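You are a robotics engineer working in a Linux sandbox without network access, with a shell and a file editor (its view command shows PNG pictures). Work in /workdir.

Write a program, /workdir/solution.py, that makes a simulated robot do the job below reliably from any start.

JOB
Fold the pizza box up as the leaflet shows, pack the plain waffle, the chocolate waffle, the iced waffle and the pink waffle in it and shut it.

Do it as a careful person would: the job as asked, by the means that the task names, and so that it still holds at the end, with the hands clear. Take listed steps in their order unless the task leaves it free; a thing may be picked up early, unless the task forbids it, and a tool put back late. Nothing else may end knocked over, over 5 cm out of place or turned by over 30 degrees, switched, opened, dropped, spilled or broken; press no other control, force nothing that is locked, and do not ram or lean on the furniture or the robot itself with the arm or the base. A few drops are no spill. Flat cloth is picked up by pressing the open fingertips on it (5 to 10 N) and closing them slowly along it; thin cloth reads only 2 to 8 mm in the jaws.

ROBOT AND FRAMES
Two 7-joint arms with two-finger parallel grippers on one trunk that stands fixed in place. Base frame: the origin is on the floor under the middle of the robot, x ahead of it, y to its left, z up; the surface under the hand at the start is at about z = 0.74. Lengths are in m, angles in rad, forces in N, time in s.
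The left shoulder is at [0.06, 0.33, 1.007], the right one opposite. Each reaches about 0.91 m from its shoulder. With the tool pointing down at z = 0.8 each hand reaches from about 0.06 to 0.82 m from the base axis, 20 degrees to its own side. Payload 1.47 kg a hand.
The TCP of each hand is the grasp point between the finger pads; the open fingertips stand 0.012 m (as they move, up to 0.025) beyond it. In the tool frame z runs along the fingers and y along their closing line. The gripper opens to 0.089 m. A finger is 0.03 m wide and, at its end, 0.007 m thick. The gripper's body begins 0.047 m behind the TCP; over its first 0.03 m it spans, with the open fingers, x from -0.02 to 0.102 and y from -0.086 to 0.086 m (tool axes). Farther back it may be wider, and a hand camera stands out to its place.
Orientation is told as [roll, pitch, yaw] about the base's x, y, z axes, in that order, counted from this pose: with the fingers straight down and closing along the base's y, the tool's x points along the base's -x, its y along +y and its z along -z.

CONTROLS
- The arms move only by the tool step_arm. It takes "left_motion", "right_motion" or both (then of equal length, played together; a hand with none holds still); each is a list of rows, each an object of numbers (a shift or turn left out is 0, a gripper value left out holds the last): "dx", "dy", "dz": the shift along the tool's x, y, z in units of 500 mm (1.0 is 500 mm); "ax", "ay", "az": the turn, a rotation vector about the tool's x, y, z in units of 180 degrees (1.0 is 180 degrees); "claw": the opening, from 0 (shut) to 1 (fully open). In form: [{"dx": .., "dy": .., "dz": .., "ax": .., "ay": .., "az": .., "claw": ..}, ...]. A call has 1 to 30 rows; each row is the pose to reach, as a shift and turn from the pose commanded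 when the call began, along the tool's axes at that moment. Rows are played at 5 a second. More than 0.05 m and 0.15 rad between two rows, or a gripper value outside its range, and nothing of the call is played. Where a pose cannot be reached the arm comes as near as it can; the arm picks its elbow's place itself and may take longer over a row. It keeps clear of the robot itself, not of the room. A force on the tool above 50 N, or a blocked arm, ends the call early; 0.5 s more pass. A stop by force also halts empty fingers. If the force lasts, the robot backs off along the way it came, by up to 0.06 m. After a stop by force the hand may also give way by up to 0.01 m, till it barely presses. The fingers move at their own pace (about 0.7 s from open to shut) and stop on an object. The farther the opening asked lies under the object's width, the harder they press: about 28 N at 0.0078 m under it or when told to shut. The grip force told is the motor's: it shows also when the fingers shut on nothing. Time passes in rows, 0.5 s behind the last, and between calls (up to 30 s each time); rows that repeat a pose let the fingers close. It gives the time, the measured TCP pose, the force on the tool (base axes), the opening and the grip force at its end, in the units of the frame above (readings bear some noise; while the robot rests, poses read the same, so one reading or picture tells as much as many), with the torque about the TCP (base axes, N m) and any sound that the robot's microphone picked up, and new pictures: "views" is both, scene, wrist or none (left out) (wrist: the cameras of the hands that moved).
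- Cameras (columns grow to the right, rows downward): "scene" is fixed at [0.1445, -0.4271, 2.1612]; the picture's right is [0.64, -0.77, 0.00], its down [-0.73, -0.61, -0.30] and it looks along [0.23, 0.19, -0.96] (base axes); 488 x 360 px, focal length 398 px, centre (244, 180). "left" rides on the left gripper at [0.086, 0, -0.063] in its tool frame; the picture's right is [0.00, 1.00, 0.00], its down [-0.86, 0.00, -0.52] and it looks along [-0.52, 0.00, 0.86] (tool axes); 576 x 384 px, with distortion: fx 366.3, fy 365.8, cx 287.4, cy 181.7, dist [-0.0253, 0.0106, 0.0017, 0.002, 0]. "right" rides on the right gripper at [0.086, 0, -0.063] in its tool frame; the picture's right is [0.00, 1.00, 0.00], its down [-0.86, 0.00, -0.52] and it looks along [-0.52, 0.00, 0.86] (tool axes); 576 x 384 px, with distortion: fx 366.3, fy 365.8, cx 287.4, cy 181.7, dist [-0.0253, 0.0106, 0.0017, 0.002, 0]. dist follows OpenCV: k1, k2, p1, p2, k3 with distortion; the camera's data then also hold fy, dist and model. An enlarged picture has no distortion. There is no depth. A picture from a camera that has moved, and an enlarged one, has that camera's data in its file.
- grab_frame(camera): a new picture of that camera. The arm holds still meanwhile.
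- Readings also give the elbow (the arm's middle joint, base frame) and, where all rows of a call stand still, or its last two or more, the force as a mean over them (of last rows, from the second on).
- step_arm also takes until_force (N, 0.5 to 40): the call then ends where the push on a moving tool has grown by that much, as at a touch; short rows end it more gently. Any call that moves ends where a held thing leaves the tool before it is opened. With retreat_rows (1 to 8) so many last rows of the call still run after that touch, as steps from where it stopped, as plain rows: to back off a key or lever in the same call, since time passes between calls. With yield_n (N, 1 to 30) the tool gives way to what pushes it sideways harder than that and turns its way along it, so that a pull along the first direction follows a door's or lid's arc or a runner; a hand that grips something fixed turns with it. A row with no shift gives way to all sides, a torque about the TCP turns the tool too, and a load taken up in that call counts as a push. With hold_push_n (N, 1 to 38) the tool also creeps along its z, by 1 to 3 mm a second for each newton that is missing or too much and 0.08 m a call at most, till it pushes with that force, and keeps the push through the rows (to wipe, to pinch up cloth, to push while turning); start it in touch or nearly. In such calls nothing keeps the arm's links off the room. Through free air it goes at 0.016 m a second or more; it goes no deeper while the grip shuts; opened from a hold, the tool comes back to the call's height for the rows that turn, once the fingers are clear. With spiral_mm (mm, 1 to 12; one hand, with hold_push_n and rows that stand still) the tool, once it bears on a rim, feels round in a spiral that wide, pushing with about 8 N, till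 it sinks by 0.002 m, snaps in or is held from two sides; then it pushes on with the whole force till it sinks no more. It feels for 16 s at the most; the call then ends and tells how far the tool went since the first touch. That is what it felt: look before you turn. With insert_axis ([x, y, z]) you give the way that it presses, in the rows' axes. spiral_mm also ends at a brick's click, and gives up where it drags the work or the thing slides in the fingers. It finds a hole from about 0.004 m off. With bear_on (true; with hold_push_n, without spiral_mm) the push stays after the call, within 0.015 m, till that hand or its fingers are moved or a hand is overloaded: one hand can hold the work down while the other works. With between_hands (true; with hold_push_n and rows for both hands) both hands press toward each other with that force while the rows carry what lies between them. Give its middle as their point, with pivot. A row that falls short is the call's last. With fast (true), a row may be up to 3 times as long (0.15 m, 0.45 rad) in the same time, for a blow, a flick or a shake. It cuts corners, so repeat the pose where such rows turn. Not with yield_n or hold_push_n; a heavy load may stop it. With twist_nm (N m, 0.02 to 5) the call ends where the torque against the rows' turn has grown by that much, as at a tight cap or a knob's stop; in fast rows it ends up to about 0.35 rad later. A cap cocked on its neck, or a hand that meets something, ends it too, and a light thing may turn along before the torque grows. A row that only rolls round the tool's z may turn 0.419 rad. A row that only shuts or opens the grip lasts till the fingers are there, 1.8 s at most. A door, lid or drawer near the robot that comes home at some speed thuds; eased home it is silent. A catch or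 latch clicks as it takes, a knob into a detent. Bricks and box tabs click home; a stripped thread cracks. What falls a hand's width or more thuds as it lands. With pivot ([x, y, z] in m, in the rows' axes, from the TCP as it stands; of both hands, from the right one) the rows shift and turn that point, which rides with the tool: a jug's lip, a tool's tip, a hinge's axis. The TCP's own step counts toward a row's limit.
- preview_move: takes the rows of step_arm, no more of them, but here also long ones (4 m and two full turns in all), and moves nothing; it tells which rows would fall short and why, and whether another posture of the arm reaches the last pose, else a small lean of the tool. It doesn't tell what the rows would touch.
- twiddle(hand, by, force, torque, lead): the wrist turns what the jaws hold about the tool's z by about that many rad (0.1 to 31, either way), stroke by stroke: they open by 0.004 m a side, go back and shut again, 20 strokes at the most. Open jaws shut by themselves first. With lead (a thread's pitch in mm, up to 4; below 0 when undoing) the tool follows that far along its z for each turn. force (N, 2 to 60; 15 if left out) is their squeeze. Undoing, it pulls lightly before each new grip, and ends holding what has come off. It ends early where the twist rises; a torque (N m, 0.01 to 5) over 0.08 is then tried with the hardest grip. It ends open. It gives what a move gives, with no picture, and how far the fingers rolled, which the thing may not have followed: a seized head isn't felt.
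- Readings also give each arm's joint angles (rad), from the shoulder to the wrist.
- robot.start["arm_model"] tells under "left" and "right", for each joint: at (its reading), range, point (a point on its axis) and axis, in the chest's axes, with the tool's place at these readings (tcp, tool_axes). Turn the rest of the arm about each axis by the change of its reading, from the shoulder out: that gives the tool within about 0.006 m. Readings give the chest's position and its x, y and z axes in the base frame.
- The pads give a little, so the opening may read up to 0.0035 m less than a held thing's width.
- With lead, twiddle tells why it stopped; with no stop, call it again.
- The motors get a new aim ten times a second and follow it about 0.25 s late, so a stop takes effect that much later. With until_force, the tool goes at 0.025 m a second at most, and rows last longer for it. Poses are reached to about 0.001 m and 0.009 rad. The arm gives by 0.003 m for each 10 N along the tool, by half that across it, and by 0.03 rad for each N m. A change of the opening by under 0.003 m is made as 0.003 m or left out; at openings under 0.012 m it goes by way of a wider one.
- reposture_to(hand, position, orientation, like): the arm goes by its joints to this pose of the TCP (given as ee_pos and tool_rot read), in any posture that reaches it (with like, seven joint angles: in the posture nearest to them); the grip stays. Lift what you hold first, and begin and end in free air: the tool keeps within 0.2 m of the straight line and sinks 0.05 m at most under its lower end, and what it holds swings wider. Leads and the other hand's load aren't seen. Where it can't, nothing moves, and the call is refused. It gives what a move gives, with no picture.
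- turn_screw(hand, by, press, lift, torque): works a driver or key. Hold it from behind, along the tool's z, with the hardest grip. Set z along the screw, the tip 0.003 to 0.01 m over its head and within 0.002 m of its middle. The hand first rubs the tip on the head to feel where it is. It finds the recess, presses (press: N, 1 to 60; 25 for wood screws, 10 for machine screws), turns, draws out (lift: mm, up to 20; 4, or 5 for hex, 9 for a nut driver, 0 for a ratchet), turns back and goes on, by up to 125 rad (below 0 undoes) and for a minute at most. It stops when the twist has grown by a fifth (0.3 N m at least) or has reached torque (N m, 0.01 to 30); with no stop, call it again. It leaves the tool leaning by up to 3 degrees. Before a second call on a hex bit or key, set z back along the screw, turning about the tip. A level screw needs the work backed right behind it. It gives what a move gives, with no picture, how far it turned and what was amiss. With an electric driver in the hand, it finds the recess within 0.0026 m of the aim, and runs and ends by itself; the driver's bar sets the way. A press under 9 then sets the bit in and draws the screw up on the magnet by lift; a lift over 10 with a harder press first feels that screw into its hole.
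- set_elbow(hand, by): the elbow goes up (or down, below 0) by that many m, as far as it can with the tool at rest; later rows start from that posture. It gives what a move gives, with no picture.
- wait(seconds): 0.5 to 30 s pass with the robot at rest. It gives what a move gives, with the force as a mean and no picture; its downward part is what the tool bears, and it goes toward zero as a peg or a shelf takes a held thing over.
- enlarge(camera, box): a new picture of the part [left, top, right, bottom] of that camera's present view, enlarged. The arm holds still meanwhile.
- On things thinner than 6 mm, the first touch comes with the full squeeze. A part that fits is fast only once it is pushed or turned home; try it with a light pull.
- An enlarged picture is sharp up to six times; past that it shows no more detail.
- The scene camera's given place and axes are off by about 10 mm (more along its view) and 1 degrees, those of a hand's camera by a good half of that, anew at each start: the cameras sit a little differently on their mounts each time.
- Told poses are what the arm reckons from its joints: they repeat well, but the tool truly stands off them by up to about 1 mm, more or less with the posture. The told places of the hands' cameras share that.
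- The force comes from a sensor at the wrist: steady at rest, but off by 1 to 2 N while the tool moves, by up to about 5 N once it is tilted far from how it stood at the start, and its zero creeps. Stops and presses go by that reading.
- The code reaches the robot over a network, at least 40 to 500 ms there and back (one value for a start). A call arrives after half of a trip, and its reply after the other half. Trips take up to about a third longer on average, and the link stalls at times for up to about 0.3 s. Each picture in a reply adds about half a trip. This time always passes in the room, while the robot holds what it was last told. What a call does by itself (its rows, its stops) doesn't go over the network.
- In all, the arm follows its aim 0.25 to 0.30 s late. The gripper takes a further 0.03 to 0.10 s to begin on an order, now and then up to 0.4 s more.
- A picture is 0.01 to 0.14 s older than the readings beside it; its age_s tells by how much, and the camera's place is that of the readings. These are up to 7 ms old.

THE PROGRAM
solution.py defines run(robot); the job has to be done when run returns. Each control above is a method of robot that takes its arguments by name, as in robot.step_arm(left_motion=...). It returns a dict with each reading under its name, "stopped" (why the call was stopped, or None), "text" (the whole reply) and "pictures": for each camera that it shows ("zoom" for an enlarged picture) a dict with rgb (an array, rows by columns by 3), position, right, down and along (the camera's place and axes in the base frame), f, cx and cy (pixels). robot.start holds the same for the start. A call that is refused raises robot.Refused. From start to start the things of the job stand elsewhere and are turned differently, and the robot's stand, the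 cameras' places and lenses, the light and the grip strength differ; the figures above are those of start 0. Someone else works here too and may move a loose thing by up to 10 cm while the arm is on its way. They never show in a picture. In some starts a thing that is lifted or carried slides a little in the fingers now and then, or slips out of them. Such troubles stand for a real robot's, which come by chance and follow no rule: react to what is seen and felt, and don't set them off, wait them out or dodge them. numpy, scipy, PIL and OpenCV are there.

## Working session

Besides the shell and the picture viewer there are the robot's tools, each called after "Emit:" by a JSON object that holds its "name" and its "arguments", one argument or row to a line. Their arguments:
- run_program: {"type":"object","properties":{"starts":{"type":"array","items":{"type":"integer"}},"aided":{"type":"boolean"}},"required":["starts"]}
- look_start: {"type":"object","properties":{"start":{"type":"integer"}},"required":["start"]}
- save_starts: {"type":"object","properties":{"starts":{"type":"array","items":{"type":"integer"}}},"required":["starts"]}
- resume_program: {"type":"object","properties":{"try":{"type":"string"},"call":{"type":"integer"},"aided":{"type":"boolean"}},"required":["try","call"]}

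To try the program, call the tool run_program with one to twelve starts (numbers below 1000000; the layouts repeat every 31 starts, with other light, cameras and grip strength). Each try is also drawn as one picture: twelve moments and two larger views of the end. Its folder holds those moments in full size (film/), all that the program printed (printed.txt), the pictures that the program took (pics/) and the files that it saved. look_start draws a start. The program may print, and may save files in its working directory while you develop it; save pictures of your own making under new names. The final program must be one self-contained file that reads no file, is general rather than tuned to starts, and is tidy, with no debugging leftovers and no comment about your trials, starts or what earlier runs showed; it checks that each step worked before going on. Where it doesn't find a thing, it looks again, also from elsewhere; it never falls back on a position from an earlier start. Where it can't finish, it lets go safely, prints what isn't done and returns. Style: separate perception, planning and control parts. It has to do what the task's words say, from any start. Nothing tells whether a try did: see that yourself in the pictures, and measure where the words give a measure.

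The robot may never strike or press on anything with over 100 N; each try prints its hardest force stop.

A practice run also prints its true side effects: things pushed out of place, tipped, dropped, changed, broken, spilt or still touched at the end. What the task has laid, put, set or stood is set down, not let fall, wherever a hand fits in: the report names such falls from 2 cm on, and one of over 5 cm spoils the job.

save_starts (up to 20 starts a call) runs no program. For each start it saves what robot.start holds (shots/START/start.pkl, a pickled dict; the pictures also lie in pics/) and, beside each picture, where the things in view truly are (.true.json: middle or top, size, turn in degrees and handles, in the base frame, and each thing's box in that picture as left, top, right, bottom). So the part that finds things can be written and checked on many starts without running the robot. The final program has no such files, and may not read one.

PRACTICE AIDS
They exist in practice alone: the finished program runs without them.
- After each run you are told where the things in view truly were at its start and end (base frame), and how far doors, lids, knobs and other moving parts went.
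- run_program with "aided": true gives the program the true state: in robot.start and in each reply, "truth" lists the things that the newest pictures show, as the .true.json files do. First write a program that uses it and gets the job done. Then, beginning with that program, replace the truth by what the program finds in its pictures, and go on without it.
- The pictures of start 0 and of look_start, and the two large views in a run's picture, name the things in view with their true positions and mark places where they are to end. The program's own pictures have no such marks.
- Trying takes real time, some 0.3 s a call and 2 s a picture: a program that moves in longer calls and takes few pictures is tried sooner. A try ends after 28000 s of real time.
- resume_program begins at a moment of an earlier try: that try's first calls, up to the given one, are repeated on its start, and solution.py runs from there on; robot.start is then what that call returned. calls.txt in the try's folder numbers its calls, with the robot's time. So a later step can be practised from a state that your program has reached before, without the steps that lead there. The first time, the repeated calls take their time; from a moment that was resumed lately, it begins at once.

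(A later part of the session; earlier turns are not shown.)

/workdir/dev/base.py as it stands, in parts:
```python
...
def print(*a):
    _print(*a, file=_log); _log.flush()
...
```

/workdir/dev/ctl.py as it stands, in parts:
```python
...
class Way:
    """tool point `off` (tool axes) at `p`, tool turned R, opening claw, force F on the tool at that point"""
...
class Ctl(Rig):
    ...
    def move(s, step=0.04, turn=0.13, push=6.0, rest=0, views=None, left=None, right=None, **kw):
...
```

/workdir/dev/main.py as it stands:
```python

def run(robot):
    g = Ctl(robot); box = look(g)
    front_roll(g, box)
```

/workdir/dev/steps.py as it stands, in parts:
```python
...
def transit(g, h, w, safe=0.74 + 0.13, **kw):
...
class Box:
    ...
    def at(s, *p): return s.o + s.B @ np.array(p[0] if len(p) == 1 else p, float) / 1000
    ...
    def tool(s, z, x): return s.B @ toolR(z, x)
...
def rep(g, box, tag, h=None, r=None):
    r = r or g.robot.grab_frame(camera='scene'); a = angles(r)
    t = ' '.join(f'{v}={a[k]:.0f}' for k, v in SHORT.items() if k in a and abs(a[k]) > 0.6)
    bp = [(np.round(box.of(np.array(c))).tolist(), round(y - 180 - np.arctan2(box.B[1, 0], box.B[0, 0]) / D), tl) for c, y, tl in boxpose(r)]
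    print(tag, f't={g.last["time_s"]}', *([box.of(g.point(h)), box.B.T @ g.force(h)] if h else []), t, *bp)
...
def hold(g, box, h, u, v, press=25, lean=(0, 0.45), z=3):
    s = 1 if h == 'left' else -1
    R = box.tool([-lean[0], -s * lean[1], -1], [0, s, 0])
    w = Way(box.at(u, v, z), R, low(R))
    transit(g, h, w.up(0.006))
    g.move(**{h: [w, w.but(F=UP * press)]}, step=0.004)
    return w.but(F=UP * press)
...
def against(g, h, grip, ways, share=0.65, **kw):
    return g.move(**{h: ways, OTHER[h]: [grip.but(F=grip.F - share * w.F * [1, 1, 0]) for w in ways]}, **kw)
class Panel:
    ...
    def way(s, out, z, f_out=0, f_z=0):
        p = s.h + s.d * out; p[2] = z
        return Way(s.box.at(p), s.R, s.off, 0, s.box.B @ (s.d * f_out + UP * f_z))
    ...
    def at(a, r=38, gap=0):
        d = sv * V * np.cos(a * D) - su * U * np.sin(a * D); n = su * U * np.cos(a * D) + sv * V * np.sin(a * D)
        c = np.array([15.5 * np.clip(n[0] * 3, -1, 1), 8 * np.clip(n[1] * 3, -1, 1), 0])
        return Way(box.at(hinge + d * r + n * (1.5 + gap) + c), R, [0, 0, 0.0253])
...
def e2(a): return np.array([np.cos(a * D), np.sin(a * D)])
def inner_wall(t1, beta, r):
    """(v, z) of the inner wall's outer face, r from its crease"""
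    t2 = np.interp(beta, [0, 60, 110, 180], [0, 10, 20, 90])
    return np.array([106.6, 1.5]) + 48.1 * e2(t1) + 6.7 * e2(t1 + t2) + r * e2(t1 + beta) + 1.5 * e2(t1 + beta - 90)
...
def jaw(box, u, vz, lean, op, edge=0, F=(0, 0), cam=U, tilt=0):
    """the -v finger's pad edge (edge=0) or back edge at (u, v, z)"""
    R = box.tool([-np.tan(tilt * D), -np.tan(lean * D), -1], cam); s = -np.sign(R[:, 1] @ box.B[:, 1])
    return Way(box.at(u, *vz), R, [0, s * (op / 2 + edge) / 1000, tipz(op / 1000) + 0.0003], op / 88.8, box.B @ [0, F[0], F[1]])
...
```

```bash
cd /workdir; ls; cat b.sh; cat last.sh; wc -l dev/*.py; cat dev/base.py
```

```text
__pycache__
b.sh
dev
last.sh
mk.sh
pics
runs
shots
solution.py
start0
tmp
#!/bin/bash
cd /workdir; ./mk.sh dev/base.py dev/kin.py dev/ctl.py dev/steps.py dev/main.py dev/tail.py
#!/bin/bash
cd /workdir; R=$(ls -d runs/* | tail -1); echo $R $(date +%T); cut -c1-${1:-300} $R/log.txt; tail -5 $R/printed.txt | cut -c1-300
  113 dev/base.py
   56 dev/ctl.py
   27 dev/e1.py
   18 dev/e10.py
   18 dev/e2.py
   23 dev/e3.py
   19 dev/e4.py
   30 dev/e5.py
   29 dev/e6.py
   29 dev/e7.py
   14 dev/e8.py
   25 dev/e9.py
   53 dev/kin.py
    4 dev/main.py
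  132 dev/steps.py
    6 dev/tail.py
  596 total
import json
import numpy as np
from scipy.spatial.transform import Rotation as Rot

R0 = np.diag([-1.0, 1.0, -1.0])
def rx(a): return Rot.from_rotvec([a, 0, 0]).as_matrix()
def ry(a): return Rot.from_rotvec([0, a, 0]).as_matrix()
def rz(a): return Rot.from_rotvec([0, 0, a]).as_matrix()
def rvec(R): return Rot.from_matrix(R).as_rotvec()
def rmat(v): return Rot.from_rotvec(v).as_matrix()
def unit(v):
    v = np.asarray(v, float); return v / np.linalg.norm(v)
def rpy_to_R(r): return rz(r[2]) @ ry(r[1]) @ rx(r[0]) @ R0
def R_to_rpy(R): return Rot.from_matrix(R @ R0).as_euler('xyz')
D = np.pi / 180

class Rig:
    def __init__(s, robot):
        s.robot = robot; s.last = robot.start; s.cmd = {}; s.claw = {}; s.n = 0
        for h in ('left', 'right'):
            s.cmd[h] = s.pose(h); s.claw[h] = min(1, s.last[h + '_opening'] / 0.0887)
    def pose(s, h): return np.array(s.last[h + '_ee_pos']), rpy_to_R(s.last[h + '_tool_rot'])
    def force(s, h): return np.array(s.last.get(h + '_mean force', s.last[h + '_ft_force']))
    def path(s, h, wps, step=0.04, turn=0.13):
        p, R = s.cmd[h]; c = s.claw[h]; out = []
        for w in wps:
            q = p if w[0] is None else np.array(w[0], float); S = R if w[1] is None else w[1]
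            d = w[2] if len(w) > 2 and w[2] is not None else c
            v = rvec(R.T @ S)
            n = max(1, int(np.ceil(max(np.linalg.norm(q - p) / step, np.linalg.norm(v) / turn) - 1e-6)))
            for k in range(1, n + 1):
                t = k / n; out.append((p + (q - p) * t, R @ rmat(v * t), c + (d - c) * t))
            p, R, c = q, S, d
        return out
    def rows(s, h, poses):
        p, R = s.cmd[h]; out = []
        for q, S, c in poses:
            d = R.T @ (q - p) / 0.5; a = rvec(R.T @ S) / np.pi
            out.append(dict(dx=d[0], dy=d[1], dz=d[2], ax=a[0], ay=a[1], az=a[2], claw=float(np.clip(c, 0, 1))))
        return [{k: float(v) for k, v in r.items()} for r in out]
    def play(s, plans, views=None, **kw):
        n = max(len(v) for v in plans.values())
        plans = {h: v + [v[-1]] * (n - len(v)) for h, v in plans.items()}
        for i in range(0, n, 30):
            args = {h + '_motion': s.rows(h, v[i:i + 30]) for h, v in plans.items()}
            if views and i + 30 >= n: args['views'] = views
            r = s.last = s.robot.step_arm(**args, **kw); s.n += 1
            for h, v in plans.items():
                e = v[i:i + 30][-1]; s.claw[h] = e[2]
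                s.cmd[h] = s.pose(h) if r['stopped'] else (e[0], e[1])
            notes = [l for l in r['text'].split('\n') if not l.startswith(('time_s', 'left_', 'right_', 'chest', 'left joints', 'right joints'))]
            notes = [l for l in notes if 'changed by as much as was asked' not in l and not l.startswith('stops so far')]
            if notes: print('  note:', notes)
            for h in plans:
                if any(l.startswith(h + ' hand out of reach') for l in notes): s.cmd[h] = s.pose(h)
            if r['stopped']: break
        return r
    def go(s, step=0.04, turn=0.13, views=None, left=None, right=None, **kw):
        plans = {h: s.path(h, w, step, turn) for h, w in (('left', left), ('right', right)) if w}
        return s.play(plans, views, **kw)
    def show(s, tag=''):
        t = f'[{s.n}] {tag} t={s.last["time_s"]}'
        for h in ('left', 'right'):
            p, R = s.pose(h)
            t += f' | {h[0]} p={(p-[0,0,.74])*1000} e={(p-s.cmd[h][0])*1000} F={s.force(h)} o={s.last[h+"_opening"]}'
        print(t)
    def zoom(s, cam, pt, half):
        """enlarge round the base-frame point, half = half height in px"""
        if cam == 'scene': c = s.robot.start['pictures']['scene'] if 'scene' in s.robot.start.get('pictures', {}) else s.scene; W, H = 488, 360
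        else:
            p, R = s.pose(cam); W, H = 576, 384
            c = dict(position=p + R @ [0.086, 0, -0.063], right=R @ [0, 1, 0], down=R @ [-.856, 0, -.517], along=R @ [-.517, 0, .856], f=366, cx=287, cy=182)
        d = np.array(pt) - c['position']; z = d @ c['along']
        x = c['cx'] + c['f'] * (d @ c['right']) / z; y = c['cy'] + c['f'] * (d @ c['down']) / z
        hw = half * W / H
        x = np.clip(x, hw, W - hw); y = np.clip(y, half, H - half)
        r = s.robot.enlarge(camera=cam, box=[int(x - hw), int(y - half), int(x + hw), int(y + half)]); s.n += 1
        return r
def box_frame(truth):
    b = [t for t in truth if t['name'] == 'pizza box'][0]
    return np.array([b['centre'][0], b['centre'][1], 0.74]), rz((b['yaw'] - 180) * D)
def toolR(z, x):
    z = unit(z); x = unit(np.array(x, float) - z * (np.array(x, float) @ z)); return np.column_stack([x, np.cross(z, x), z])

TIP = 0.025
def angles(r):
    return {t['name'][10:]: t['now'] for t in r.get('truth', []) if 'now' in t}
def boxpose(r):
    return [(t['centre'], t['yaw'], t['tilt']) for t in r.get('truth', []) if t['name'] == 'pizza box']
def tipz(op): return 0.0121 + np.sqrt(0.055 ** 2 - (op / 2 - 0.009) ** 2) - 0.042039
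def pad(pt, R, side, op=0.0889):
    """TCP that puts the tip edge of the pad of the finger on tool-y side `side` at pt"""
    return np.array(pt) - R @ [0, side * op / 2, tipz(op)]
_log = open('log.txt', 'w')
_print = print
def print(*a):
    _print(*a, file=_log); _log.flush()
np.set_printoptions(precision=1, suppress=True, linewidth=200)
def corner(R, side, op=0.0889):
    """lowest corner of that pad's face, in tool axes"""
    return np.array([-0.015 * np.sign(R[2, 0]), side * op / 2, tipz(op) - 0.0015])
def corner(R, side, op=0.0889):
    s = -np.sign(R[2, 0]) if abs(R[2, 0]) > 0.02 else 0
    return np.array([0.0155 * s, side * op / 2, tipz(op) + 0.0003])
import pickle
_rec = []
_play = Rig.play
def _play2(s, plans, views=None, **kw):
    r = _play(s, plans, views, **kw)
    _rec.append({h: dict(q=r[h + '_joint angles'], cmd=s.cmd[h], pose=s.pose(h), F=s.force(h), T=r[h + '_ft_torque']) for h in ('left', 'right')})
    pickle.dump(_rec, open('rec.pkl', 'wb'))
    return r
Rig.play = _play2
```

```bash
cd /workdir; cat dev/kin.py dev/ctl.py
```

```text
class Chain:
    def __init__(s, start, hand):
        m = start['arm_model'][hand]
        A = np.array(start['chest axes']).T; c = np.array(start['chest position'])
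        s.q0 = np.array(m['at']); s.lo, s.hi = np.array(m['range']).T
        s.pt = np.array(m['point']) @ A.T + c
        s.ax = np.array([unit(a) for a in m['axis']]) @ A.T
        s.tcp = A @ m['tcp'] + c
        s.R = Rot.from_matrix(A @ np.array(m['tool_axes']).T).as_matrix()
        s.K = np.array([[[0, -a[2], a[1]], [a[2], 0, -a[0]], [-a[1], a[0], 0]] for a in s.ax]); s.K2 = s.K @ s.K
        s.side = 1 if hand == 'left' else -1
    def fk(s, q):
        d = q - s.q0
        Rs = np.eye(3) + np.sin(d)[:, None, None] * s.K + (1 - np.cos(d))[:, None, None] * s.K2
        R = np.eye(3); t = np.zeros(3); P = np.empty((7, 3)); A = np.empty((7, 3))
        for i in range(7):
            P[i] = R @ s.pt[i] + t; A[i] = R @ s.ax[i]
            R = R @ Rs[i]; t = P[i] - R @ s.pt[i]
        return R @ s.tcp + t, R @ s.R, P, A
    def ik(s, p, R, q, rest=None, iters=60, gain=0.2):
        q = np.array(q, float)
        for k in range(iters):
            x, S, P, A = s.fk(q)
            e = np.r_[p - x, 0.3 * rvec(R @ S.T)]
            J = np.vstack([np.cross(A, x - P).T, 0.3 * A.T])
            Ji = J.T @ np.linalg.inv(J @ J.T + 1e-4 * np.eye(6))
            dq = Ji @ e
            if rest is not None and k < iters - 8: dq += (np.eye(7) - Ji @ J) @ (rest - q) * gain
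            m = np.abs(dq).max()
            if m > 0.3: dq *= 0.3 / m
            q = np.clip(q + dq, s.lo + 0.02, s.hi - 0.02)
            if m < 1e-4: break
        return q, np.linalg.norm(e)

REST = np.array([0.5, 0.0, 0.0, 1.5, 0.0, 1.3, 0.0])
def solve(ch, p, R, q=None):
    best = None
    for q7 in (-2, 0, 2):
        for q1, q3 in ((0.5, 0), (0.0, 0.6)):
            seed = np.array([q1, 0.2, q3, 1.4, 0, 1.2, q7])
            rest = seed.copy(); rest[6] = 0
            qq, e = ch.ik(p, R, seed, None)
            cost = e * 1000 + abs(qq[2]) * 0.3 + abs(qq[4]) * 0.3 + max(0, abs(qq[6]) - 2.5) * 3
            if best is None or cost < best[0]: best = (cost, qq, e)
    return best[1], best[2]
def posture(g, h, p, R, q=None):
    if not hasattr(g, 'chain'): g.chain = {k: Chain(g.robot.start, k) for k in ('left', 'right')}
    if q is None: q, e = solve(g.chain[h], p, R)
    r = g.last = g.robot.reposture_to(hand=h, position=[float(x) for x in p], orientation=[float(x) for x in R_to_rpy(R)], like=[float(x) for x in q]); g.n += 1
    g.cmd[h] = (np.array(p), R)
    print('  posture', h, np.round(q, 2), r[h + '_joint angles'], r['stopped'])
    return r

JOINT_GIVE = np.array([1.0, 0.86, 1.09, 1.29, 1.7, 1.2, 1.2]) * 1e-3
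ZERO = np.zeros(3)
class Stop(Exception): pass
class Way:
    """tool point `off` (tool axes) at `p`, tool turned R, opening claw, force F on the tool at that point"""
    def __init__(s, p, R, off=ZERO, claw=0.0, F=ZERO):
        s.p, s.R, s.off, s.claw, s.F = np.array(p, float), R, np.array(off, float), claw, np.array(F, float)
    def but(s, **kw):
        d = dict(p=s.p, R=s.R, off=s.off, claw=s.claw, F=s.F); d.update(kw); return Way(**d)
    def up(s, dz): return s.but(p=s.p + [0, 0, dz], F=ZERO)
    def about(s, off): return s.but(p=s.p + s.R @ (np.array(off) - s.off), off=off)
    @property
    def tcp(s): return s.p - s.R @ s.off
def blend(a, b, t):
    a = a.about(b.off)
    return Way(a.p + (b.p - a.p) * t, a.R @ rmat(rvec(a.R.T @ b.R) * t), b.off, a.claw + (b.claw - a.claw) * t, a.F + (b.F - a.F) * t)
class Ctl(Rig):
    def __init__(s, robot):
        super().__init__(robot)
        s.chain = {k: Chain(robot.start, k) for k in ('left', 'right')}
        s.way = {h: Way(*s.cmd[h], claw=s.claw[h]) for h in s.cmd}
    def joints(s, h): return np.array(s.last[h + '_joint angles'])
    def command(s, h, w):
        p = w.tcp
        if not w.F.any(): return p, w.R, w.claw
        q, _ = s.chain[h].ik(p, w.R, s.joints(h), iters=6)
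        x, _, P, A = s.chain[h].fk(q)
        J = np.vstack([np.cross(A, x - P).T, A.T]); T = np.cross(w.R @ w.off, w.F)
        e = J @ (JOINT_GIVE * (J.T @ np.r_[w.F, T]))
        z = w.R[:, 2]
        e[:3] += 2e-4 * w.F + 1e-4 * z * (z @ w.F); e[3:] += 0.029 * T
        return p - e[:3], rmat(-e[3:]) @ w.R, w.claw
    def move(s, step=0.04, turn=0.13, push=6.0, rest=0, views=None, left=None, right=None, **kw):
        ways = {h: (w if isinstance(w, list) else [w]) for h, w in (('left', left), ('right', right)) if w is not None}
        n = max(map(len, ways.values())); plans = {h: [] for h in ways}
        for i in range(n):
            legs = {h: (s.way[h], w[min(i, len(w) - 1)]) for h, w in ways.items()}
            m = max(max(np.linalg.norm(b.tcp - a.tcp) / step, np.linalg.norm(rvec(a.R.T @ b.R)) / turn, np.linalg.norm(b.F - a.F) / push) for a, b in legs.values())
            m = max(1, int(np.ceil(m - 1e-6)))
            for h, (a, b) in legs.items():
                plans[h] += [s.command(h, blend(a, b, (k + 1) / m)) for k in range(m)]; s.way[h] = b
        for h in plans: plans[h] += [plans[h][-1]] * rest
        r = s.play(plans, views, **kw)
        if (r['stopped'] and not kw) or 'out of reach' in r['text']: raise Stop()
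        if r['stopped']:
            for h in s.way: s.cmd[h] = s.pose(h); s.way[h] = Way(*s.cmd[h], claw=s.claw[h])
        return r
    def point(s, h, off=None):
        p, R = s.pose(h); return p + R @ (s.way[h].off if off is None else off)
    def jump(s, h, w, q=None):
        posture(s, h, w.tcp, w.R, q); s.way[h] = w.but(claw=s.claw[h])
def low(R, op=0.0):
    """lowest corner/edge of the closed fingertip in tool axes"""
    sx = -np.sign(R[2, 0]) * (abs(R[2, 0]) > 0.02); sy = -np.sign(R[2, 1]) * (abs(R[2, 1]) > 0.02)
    return np.array([0.0155 * sx, 0.007 * sy, 0.0253])
```

```bash
cd /workdir; cat dev/steps.py dev/main.py dev/tail.py
```

```text
SHOULDER = {'left': np.array([0.06, 0.33]), 'right': np.array([0.06, -0.33])}
UP = np.array([0, 0, 1.0]); U = np.array([1.0, 0, 0]); V = np.array([0, 1.0, 0])
def wrap(a): return (a + np.pi) % (2 * np.pi) - np.pi
def bearing(h, p): return np.arctan2(p[1] - SHOULDER[h][1], p[0] - SHOULDER[h][0])
def split(h, w):
    c = np.cross(-UP, w.R[:, 2]); n = np.linalg.norm(c)
    lean = c / max(n, 1e-9) * np.arctan2(n, -w.R[2, 2])
    x = rmat(-lean) @ w.R[:, 0]
    return lean, wrap(np.arctan2(x[1], x[0]) - bearing(h, w.tcp))
def transit(g, h, w, safe=0.74 + 0.13, **kw):
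    a = g.way[h].about(ZERO).but(F=ZERO); b = w.about(ZERO).but(F=ZERO)
    a1 = a.but(p=np.r_[a.p[:2], max(a.p[2], safe)]); b1 = b.but(p=np.r_[b.p[:2], max(b.p[2], safe)])
    (la, ra), (lb, rb) = split(h, a1), split(h, b1)
    roll = g.joints(h)[6] * (1 if h == 'left' else -1); ra = wrap(ra - roll) + roll
    n = int(np.ceil(max(abs(rb - ra) / 0.5, np.linalg.norm(b1.p - a1.p) / 0.16, 1))); ways = [a1]
    for k in range(1, n + 1):
        t = k / n; p = a1.p + (b1.p - a1.p) * t; az = bearing(h, p) + ra + (rb - ra) * t
        ways.append(Way(p, rmat(la + (lb - la) * t) @ toolR(-UP, [np.cos(az), np.sin(az), 0]), claw=a.claw + (b.claw - a.claw) * t))
    return g.move(**{h: ways + [w]}, **kw)
class Box:
    def __init__(s, o, B): s.o, s.B = np.array(o), B
    def at(s, *p): return s.o + s.B @ np.array(p[0] if len(p) == 1 else p, float) / 1000
    def of(s, p): return s.B.T @ (p - s.o) * 1000
    def tool(s, z, x): return s.B @ toolR(z, x)
def look(g):
    r = g.robot.grab_frame(camera='scene'); return Box(*box_frame(r['truth']))
SHORT = {'left side': 'LS', 'right side': 'RS', 'left front ear': 'LF', 'right front ear': 'RF', 'left back ear': 'LB', 'right back ear': 'RB', 'front wall': 'FW', 'wall top': 'WT', 'inner wall': 'IW', 'back wall': 'BW', 'lid': 'LID', 'left lid wing': 'LW', 'right lid wing': 'RW', 'lid flap': 'FL'}
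def rep(g, box, tag, h=None, r=None):
    r = r or g.robot.grab_frame(camera='scene'); a = angles(r)
    t = ' '.join(f'{v}={a[k]:.0f}' for k, v in SHORT.items() if k in a and abs(a[k]) > 0.6)
    bp = [(np.round(box.of(np.array(c))).tolist(), round(y - 180 - np.arctan2(box.B[1, 0], box.B[0, 0]) / D), tl) for c, y, tl in boxpose(r)]
    print(tag, f't={g.last["time_s"]}', *([box.of(g.point(h)), box.B.T @ g.force(h)] if h else []), t, *bp)
OTHER = {'left': 'right', 'right': 'left'}
def hold(g, box, h, u, v, press=25, lean=(0, 0.45), z=3):
    s = 1 if h == 'left' else -1
    R = box.tool([-lean[0], -s * lean[1], -1], [0, s, 0])
    w = Way(box.at(u, v, z), R, low(R))
    transit(g, h, w.up(0.006))
    g.move(**{h: [w, w.but(F=UP * press)]}, step=0.004)
    return w.but(F=UP * press)
def unhold(g, h):
    w = g.way[h]; g.move(**{h: [w.but(F=ZERO), w.up(0.01)]}, step=0.005); g.move(**{h: w.up(0.10)})
def against(g, h, grip, ways, share=0.65, **kw):
    return g.move(**{h: ways, OTHER[h]: [grip.but(F=grip.F - share * w.F * [1, 1, 0]) for w in ways]}, **kw)
class Panel:
    """a panel hinged on the table: point of the hinge, outward direction, width, yield moment"""
    def __init__(s, box, hinge, out, width, moment, cam):
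        s.box, s.h, s.d, s.L, s.M = box, np.array([*hinge, 1.5]), np.array(out, float), width, moment
        s.R = box.tool(-UP - 0.017 * s.d, cam)
        s.off = np.array([-0.0155 * np.sign(s.d @ cam), 0, 0.0253])
    def way(s, out, z, f_out=0, f_z=0):
        p = s.h + s.d * out; p[2] = z
        return Way(s.box.at(p), s.R, s.off, 0, s.box.B @ (s.d * f_out + UP * f_z))
    def arc(s, a, r, side, N=0, T=0):
        c, n = np.cos(a * D), np.sin(a * D)
        return s.way(r * c + side * n, 1.5 + r * n - side * c, N * c + T * n, N * n - T * c)
def lift(g, h, grip, P, N=20, top=45):
    transit(g, h, P.way(P.L + 6, 4))
    against(g, h, grip, [P.way(P.L + 6, 0), P.way(P.L + 6, 0, 0, 3), P.way(P.L, 0, 2, 3), P.way(P.L, 0, N / 2, 3), P.way(P.L, 0.3, N, 2)], step=0.004, push=3, rest=1)
    Ty = P.M / P.L * 1000
    against(g, h, grip, [P.arc(a, P.L, 1.2, N, Ty * min(a / 18, 1)) for a in (4, 10, 18, 27, 36, 45) if a <= top], step=0.003, push=3, rest=1)
    rep(g, P.box, 'lifted', h)
    w = P.arc(top, P.L, 1.2)
    against(g, h, grip, [P.way(P.L + 6, P.L * np.sin(top * D))], step=0.005)
def sweep(g, h, grip, P, top=140):
    transit(g, h, P.way(P.L + 6, 3), safe=0)
    ways = [P.way(P.L - 2, 3)]
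    for a in (30, 45, 60, 75):
        c, n = np.cos(a * D), np.sin(a * D)
        ways.append(P.way(P.L * c + 1.5 * n, max(3, P.L * (n - 0.3)), 0.8 * P.M / P.L * 1000))
    r = 0.68 * P.L
    ways += [P.arc(a, r, 1.5, 0, 0.6 * P.M / r * 1000) for a in np.linspace(90, top, 5)]
    against(g, h, grip, ways, step=0.006, rest=2)
    rep(g, P.box, 'swept', h)
    against(g, h, grip, [P.arc(a, r, 1.5) for a in np.linspace(top, 90, 4)[1:]] + [P.way(P.L * 0.8, r)], step=0.012)
    rep(g, P.box, 'left', h)
def sides(g, box, top=140):
    grip = hold(g, box, 'left', 25, 45, 35, lean=(0, 0.5))
    for s in (1, -1):
        lift(g, 'right', grip, Panel(box, (s * 101.5, 45), s * U, 48.3, 0.33, U))
        sweep(g, 'right', grip, Panel(box, (s * 101.5, -35), s * U, 48.3, 0.33, U), top)
    g.move(right=g.way['right'].up(0.1)); unhold(g, 'left')
def ear(g, box, h, grip, su, sv, top=150, z=22, lean=14):
    R = box.tool(-UP, U); hinge = np.array([su * (101.5 + (z + 10) * np.tan(lean * D)), sv * 103, z])
    def at(a, r=38, gap=0):
        d = sv * V * np.cos(a * D) - su * U * np.sin(a * D); n = su * U * np.cos(a * D) + sv * V * np.sin(a * D)
        c = np.array([15.5 * np.clip(n[0] * 3, -1, 1), 8 * np.clip(n[1] * 3, -1, 1), 0])
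        return Way(box.at(hinge + d * r + n * (1.5 + gap) + c), R, [0, 0, 0.0253])
    transit(g, h, at(0, gap=22))
    for part in (np.arange(0, 91, 15), np.linspace(105, top, 4)):
        against(g, h, grip, [at(a) for a in part], step=0.008, rest=2); rep(g, box, f'ear {part[-1]}', h)
    g.move(**{h: [at(a) for a in np.linspace(top, 60, 5)[1:]]}, step=0.015)
    g.move(**{h: g.way[h].up(0.08)}); rep(g, box, 'ear left', h)
def front_ears(g, box):
    transit(g, 'left', Way(box.at(0, 220, 130), box.tool(-UP, U)))
    grip = hold(g, box, 'right', 0, -70, 25)
    for su in (1, -1): ear(g, box, 'left', grip, su, 1)
    unhold(g, 'right')
def e2(a): return np.array([np.cos(a * D), np.sin(a * D)])
def inner_wall(t1, beta, r):
    """(v, z) of the inner wall's outer face, r from its crease"""
    t2 = np.interp(beta, [0, 60, 110, 180], [0, 10, 20, 90])
    return np.array([106.6, 1.5]) + 48.1 * e2(t1) + 6.7 * e2(t1 + t2) + r * e2(t1 + beta) + 1.5 * e2(t1 + beta - 90)
def front_lift(g, box):
    grip = hold(g, box, 'right', 0, -20, 35)
    P = Panel(box, (0, 158), V, 48, 0.33, V); h = 'left'; N = 18
    transit(g, h, P.way(P.L + 6, 4))
    against(g, h, grip, [P.way(P.L + 6, 0), P.way(P.L + 6, 0, 0, 3), P.way(P.L, 0, 2, 3), P.way(P.L, 0, N / 2, 3), P.way(P.L, 0.3, N, 2)], step=0.004, push=3, rest=1); rep(g, box, 'pre', h)
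    for part in ((4, 10, 18), (27, 36), (48, 60)):
        against(g, h, grip, [P.arc(a, P.L, 1.2, N, 6.9 * min(a / 36, 1)) for a in part], step=0.003, push=3, rest=1); rep(g, box, 'lift', h)
    against(g, h, grip, [P.way(P.L + 6, 42)], step=0.005); rep(g, box, 'off', h)
    unhold(g, 'right'); print('CALL', g.n)
def jaw(box, u, vz, lean, op, edge=0, F=(0, 0), cam=U, tilt=0):
    """the -v finger's pad edge (edge=0) or back edge at (u, v, z)"""
    R = box.tool([-np.tan(tilt * D), -np.tan(lean * D), -1], cam); s = -np.sign(R[:, 1] @ box.B[:, 1])
    return Way(box.at(u, *vz), R, [0, s * (op / 2 + edge) / 1000, tipz(op / 1000) + 0.0003], op / 88.8, box.B @ [0, F[0], F[1]])
def front_roll(g, box):
    h = 'left'; grip = hold(g, box, 'right', 0, -20, 25)
    W = lambda vz, lean, edge, F=(0, 0), tilt=0: jaw(box, -55, vz, lean, 0, edge, F, -U, tilt)
    transit(g, h, W((215, 7), 25, 6), safe=0)
    ways = []
    for t1, beta, lean in ((0, 22, 25), (8, 38, 25), (18, 46, 25), (30, 50, 25)):
        p = inner_wall(t1, beta, 45) - 12 * e2(max(t1 + beta, 90 - lean + 7)); p[1] = max(p[1], 7)
        ways.append(W(p, lean, 6, (2 * (t1 > 0), -1.5 * (t1 > 0))))
    against(g, h, grip, ways, step=0.005, rest=1); rep(g, box, 'A', h)
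    for t1, beta, lean in ((45, 60, 18), (60, 65, 10), (75, 70, 5), (88, 75, 0), (90, 90, 0)):
        against(g, h, grip, [W(inner_wall(t1, beta, 33), lean, 6, 4 * e2(t1 + beta - 90))], step=0.005, rest=2); rep(g, box, 'B', h)
    for beta in (100, 112, 125):
        against(g, h, grip, [W(inner_wall(90, beta, 22), 0, -6, (0, 8))], step=0.003, rest=2); rep(g, box, 'C', h)
    unhold(g, 'right'); rep(g, box, 'free', h)
    g.move(left=g.way['left'], right=g.way['right'], views='both')

def run(robot):
    g = Ctl(robot); box = look(g)
    front_roll(g, box)

_run = run
def run(robot):
    try: _run(robot)
    except Exception as e:
        import traceback; print(traceback.format_exc()[-900:])
```

Emit:
{"name": "resume_program", "arguments": {
  "try": "025_start21",
  "call": 65,
  "aided": true
}}

```text
start 21: the program ran to its end; ended at 196 s after 27 calls; force stops 0; side effects: picnic inner is still touched; picture: runs/027_start21/film.png
truly, at the start (base frame, m): pizza box middle [0.503, -0.113, 0.741], turned 180.0 degrees; plain waffle middle [0.554, 0.261, 0.757], turned 6.0 degrees; pizza box inside top [0.503, -0.115, 0.743], turned 180.0 degrees; chocolate waffle middle [0.466, 0.256, 0.757], turned 1.0 degrees; iced waffle middle [0.547, 0.386, 0.757], turned -1.0 degrees; pink waffle middle [0.459, 0.381, 0.757], turned 5.0 degrees; pizza box right front ear middle [0.378, 0.02, 0.741], turned to -0.0 degrees (shut 90.0, open 0.0); waffle board middle [0.506, 0.321, 0.744], turned 3.0 degrees; pizza box right side middle [0.378, -0.113, 0.741], turned to 0.0 degrees (shut 90.0, open 0.0); pizza box front wall middle [0.503, 0.018, 0.741], turned to -0.0 degrees (shut 90.0, open 0.0); pizza box wall top middle [0.503, 0.045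, 0.741], turned to 0.0 degrees (shut 90.0, open 0.0); pizza box inner wall middle [0.503, 0.072, 0.741], turned to 0.0 degrees (shut 90.0, open 0.0); pizza box right back ear middle [0.378, -0.243, 0.741], turned to 0.0 degrees (shut 90.0, open 0.0); pizza box back wall middle [0.503, -0.244, 0.741], turned to -0.0 degrees (shut 90.0, open 0.0); pizza box left front ear middle [0.629, 0.02, 0.741], turned to -0.0 degrees (shut 90.0, open 0.0); pizza box left side middle [0.629, -0.113, 0.741], turned to 0.0 degrees (shut 90.0, open 0.0)
truly, at the end (base frame, m): pizza box middle [0.503, -0.113, 0.741], turned 180.0 degrees; plain waffle middle [0.554, 0.261, 0.757], turned 6.0 degrees; pizza box inside top [0.503, -0.115, 0.743], turned 180.0 degrees; chocolate waffle middle [0.466, 0.256, 0.757], turned 1.0 degrees; iced waffle middle [0.547, 0.386, 0.757], turned -1.0 degrees; pink waffle middle [0.459, 0.381, 0.757], turned 5.0 degrees; pizza box right front ear middle [0.419, -0.027, 0.77], turned to 126.1 degrees (shut 90.0, open 0.0); pizza box inner wall middle [0.503, -0.039, 0.795], turned to 61.6 degrees (shut 90.0, open 0.0); pizza box wall top middle [0.503, -0.013, 0.792], turned to 22.0 degrees (shut 90.0, open 0.0); pizza box front wall middle [0.503, -0.009, 0.766], turned to 96.5 degrees (shut 90.0, open 0.0); pizza box right side middle [0.396, -0.113, 0.765], turned to 77.1 degrees (shut 90.0, open 0.0); pizza box left front ear middle [0.587, -0.027, 0.77], turned to 126.0 degrees (shut 90.0, open 0.0); pizza box left side middle [0.61, -0.113, 0.765], turned to 77.1 degrees (shut 90.0, open 0.0); pizza box back wall middle [0.503, -0.244, 0.742], turned to 0.0 degrees (shut 90.0, open 0.0); pizza box left back ear middle [0.61, -0.243, 0.765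], turned to -1.2 degrees (shut 90.0, open 0.0); pizza box lid middle [0.503, -0.369, 0.742], turned to -0.0 degrees (shut 90.0, open 0.0)
truly, parts that move: pizza box right front ear turns from 90 (shut) to 0 (open) degrees: -0 at the start, -0 to 126.1 on the way, 126.1 at the end; pizza box right side turns from 90 (shut) to 0 (open) degrees: 0 at the start, 0 to 77.1 on the way, 77.1 at the end; pizza box front wall turns from 90 (shut) to 0 (open) degrees: -0 at the start, -0 to 97.8 on the way, 96.5 at the end; pizza box wall top turns from 90 (shut) to 0 (open) degrees: 0 at the start, 0 to 22 on the way, 22 at the end; pizza box inner wall turns from 90 (shut) to 0 (open) degrees: 0 at the start, 0 to 61.6 on the way, 61.6 at the end; pizza box right back ear turns from 90 (shut) to 0 (open) degrees: 0 at the start, -0.9 to 0 on the way, -0.9 at the end; pizza box back wall turns from 90 (shut) to 0 (open) degrees: -0 at the start, -0 to -0 on the way, 0 at the end; pizza box left front ear turns from 90 (shut) to 0 (open) degrees: -0 at the start, -0 to 126 on the way, 126 at the end
```

```bash
cd /workdir; ./last.sh; ls start0 start0/pics pics tmp | head -80
```

```text
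runs/027_start21 21:14:15
A t=171.6 [-55.5 159.4  63.3] [-0.4  2.1 -1. ] LS=67 RS=66 LF=78 RF=78 LB=-1 RB=-1 FW=32 WT=8 IW=46 ([0.0, 0.0, 1.0], 0, 0)
B t=174.4 [-56.  135.5  73.3] [-0.2  2.7  0.2] LS=67 RS=66 LF=78 RF=78 LB=-1 RB=-1 FW=47 WT=9 IW=52 ([0.0, 0.0, 1.0], 0, 0)
B t=177.2 [-56.6 113.9  76.7] [-0.9  2.1  1.5] LS=67 RS=66 LF=78 RF=78 LB=-1 RB=-1 FW=61 WT=10 IW=54 ([0.0, 0.0, 1.0], 0, 0)
B t=179.8 [-56.   92.3  74.4] [0.2 1.1 3.3] LS=67 RS=66 LF=84 RF=84 LB=-1 RB=-1 FW=77 WT=11 IW=56 ([0.0, 0.0, 1.0], 0, 0)
B t=182.3 [-56.1  74.2  68. ] [0.1 0.2 6.2] LS=68 RS=68 LF=106 RF=106 LB=-1 RB=-1 FW=91 WT=10 IW=57 ([0.0, 0.0, 1.0], 0, 0)
B t=184.5 [-56.2  67.4  63. ] [-1.6 -1.5 13.2] LS=71 RS=71 LF=116 RF=117 LB=-1 RB=-1 FW=97 WT=11 IW=59 ([0.0, 0.0, 1.0], 0, 0)
C t=186.5 [-55.9  78.3  61.5] [-2.6 -0.3 21. ] LS=72 RS=72 LF=119 RF=119 LB=-1 RB=-1 FW=98 WT=12 IW=60 ([0.0, 0.0, 1.0], 0, 0)
C t=188.5 [-56.   77.9  59.8] [-4.7  1.3 27.8] LS=73 RS=73 LF=121 RF=121 LB=-1 RB=-1 FW=98 WT=14 IW=61 ([0.0, 0.0, 1.0], 0, 0)
C t=190.5 [-55.8  77.5  58.4] [-6.   2.7 34.6] LS=74 RS=74 LF=123 RF=123 LB=-1 FW=98 WT=16 IW=62 ([0.0, 0.0, 1.0], 0, 0)
free t=194.4 [-55.7  77.7  56.6] [-5.   1.7 30.9] LS=76 RS=76 LF=125 RF=125 LB=-1 RB=-1 FW=97 WT=21 IW=62 ([0.0, 0.0, 1.0], 0, 0)
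pics:

start0:
pics

start0/pics:
000_left.json
000_left.png
000_right.json
000_right.png
000_scene.json
000_scene.png

tmp:
a.png
b.png
fitc.py
geo.py
k1.py
m0.png
m1.png
m2.png
mont.py
ortho.py
tile.py
```

```bash
cd /workdir; ls runs/027_start21/pics | tail; cat runs/027_start21/calls.txt | tail -30 | cut -c1-150
```

```text
112_scene.json
112_scene.png
115_scene.json
115_scene.png
116_left.json
116_left.png
116_right.json
116_right.png
116_scene.json
116_scene.png
63 148.3 s step_arm
64 149.7 s step_arm
65 151.6 s step_arm
66 151.8 s grab_frame
67 154.3 s step_arm
68 156.5 s step_arm
69 163.4 s step_arm
70 166.6 s step_arm
71 171.6 s step_arm
72 171.9 s grab_frame
73 174.4 s step_arm
74 174.7 s grab_frame
75 177.2 s step_arm
76 177.5 s grab_frame
77 179.8 s step_arm
78 180.1 s grab_frame
79 182.3 s step_arm
80 182.6 s grab_frame
81 184.5 s step_arm
82 184.8 s grab_frame
83 186.5 s step_arm
84 186.8 s grab_frame
85 188.5 s step_arm
86 188.7 s grab_frame
87 190.5 s step_arm
88 190.7 s grab_frame
89 193.0 s step_arm
90 194.4 s step_arm
91 194.7 s grab_frame
92 195.8 s step_arm
```

View /workdir/runs/027_start21/film.png

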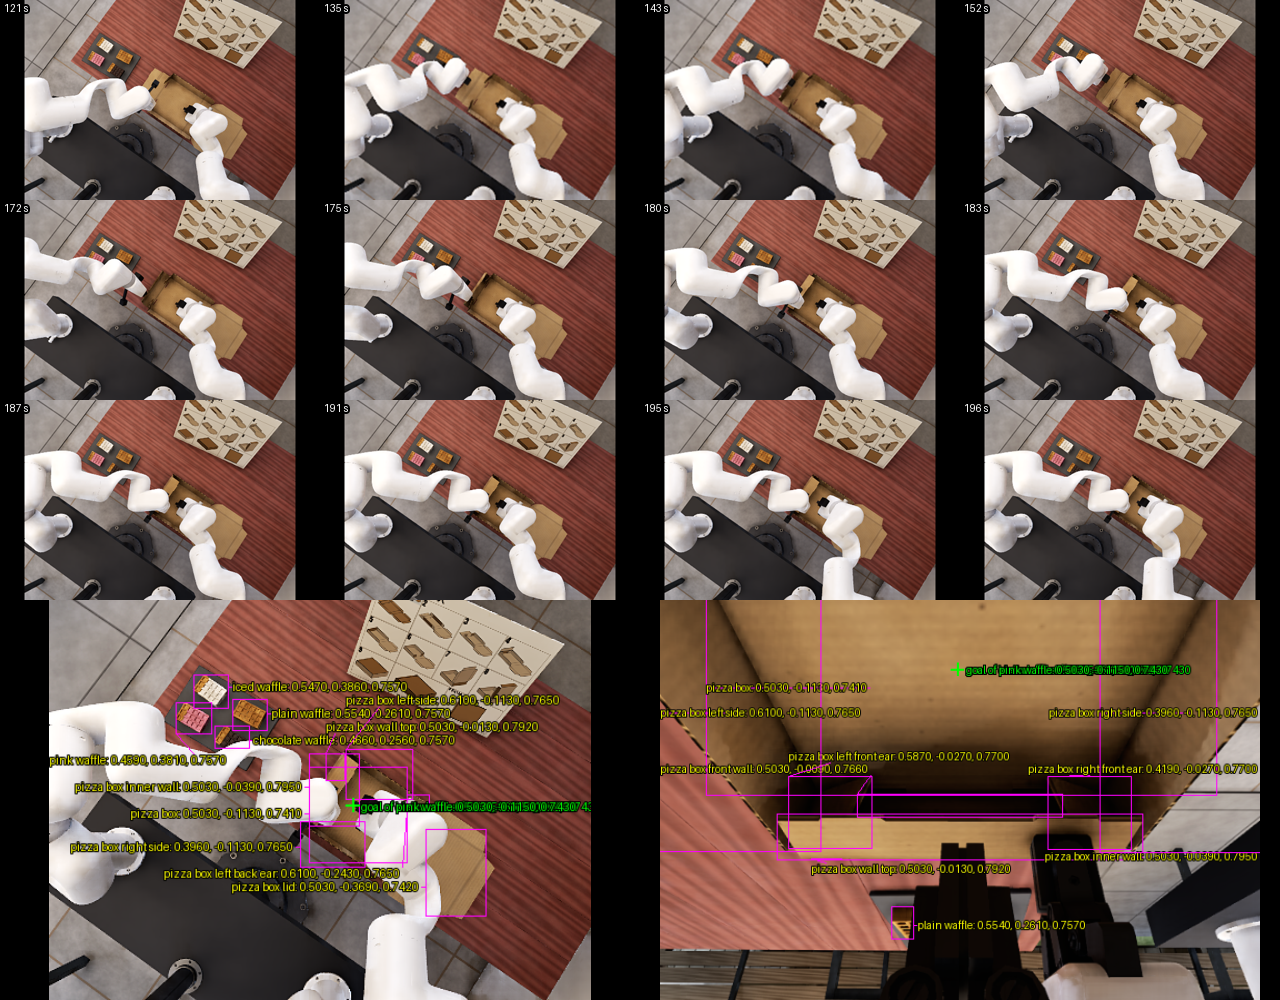

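```bash
cd /workdir; python3 - <<'E'
s=open('dev/steps.py').read()
i=s.index('def front_roll')
s=s[:i]+'''def roller(box, t1, beta, r, lean, N=0, T=0, u=0, t2=None):
    t2 = np.interp(beta, [0, 60, 140, 180], [0, 10, 20, 80]) if t2 is None else t2
    d, n, e = e2(t1 + beta), e2(t1 + beta - 90), e2(-lean)
    p = np.array([106.6, 1.5]) + 48.1 * e2(t1) + 6.7 * e2(t1 + t2) + r * d + n * (1.5 + 6.3 * abs(e @ n))
    return Way(box.at(u, *p), box.tool([0, -np.tan(lean * D), -1], U), [0, 0, 0.0253], 0, box.B @ np.r_[0, N * n + T * d])
def front_roll(g, box):
    h = 'left'; grip = hold(g, box, 'right', 0, -60, 25)
    W = lambda vz, lean, edge, F=(0, 0), tilt=0: jaw(box, 0, vz, lean, 0, edge, F, U, tilt)
    transit(g, h, W((215, 7), 25, 6), safe=0)
    ways = []
    for t1, beta, lean in ((0, 22, 25), (8, 38, 25), (18, 46, 25), (30, 50, 25)):
        p = inner_wall(t1, beta, 45) - 12 * e2(max(t1 + beta, 90 - lean + 7)); p[1] = max(p[1], 7)
        ways.append(W(p, lean, 6, (2 * (t1 > 0), -1.5 * (t1 > 0))))
    against(g, h, grip, ways, step=0.005, rest=1); rep(g, box, 'A', h)
    for a in ((45, 60, 32, 18, 6, 2), (52, 75, 30, 12, 7, 3), (56, 95, 30, 6, 8, 2), (60, 120, 32, 0, 11), (68, 135, 33, -5, 11), (80, 145, 34, -10, 10), (88, 160, 35, -15, 9), (90, 172, 36, -18, 9), (90, 180, 36, -18, 12)):
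        against(g, h, grip, [roller(box, *a)], step=0.004, rest=2); rep(g, box, f'B {a[:2]}', h)
    print('CALL', g.n)
    g.move(left=g.way['left'], right=g.way['right'], views='both')
'''
open('dev/steps.py','w').write(s)
E
./b.sh
```

```text
(no output)
```

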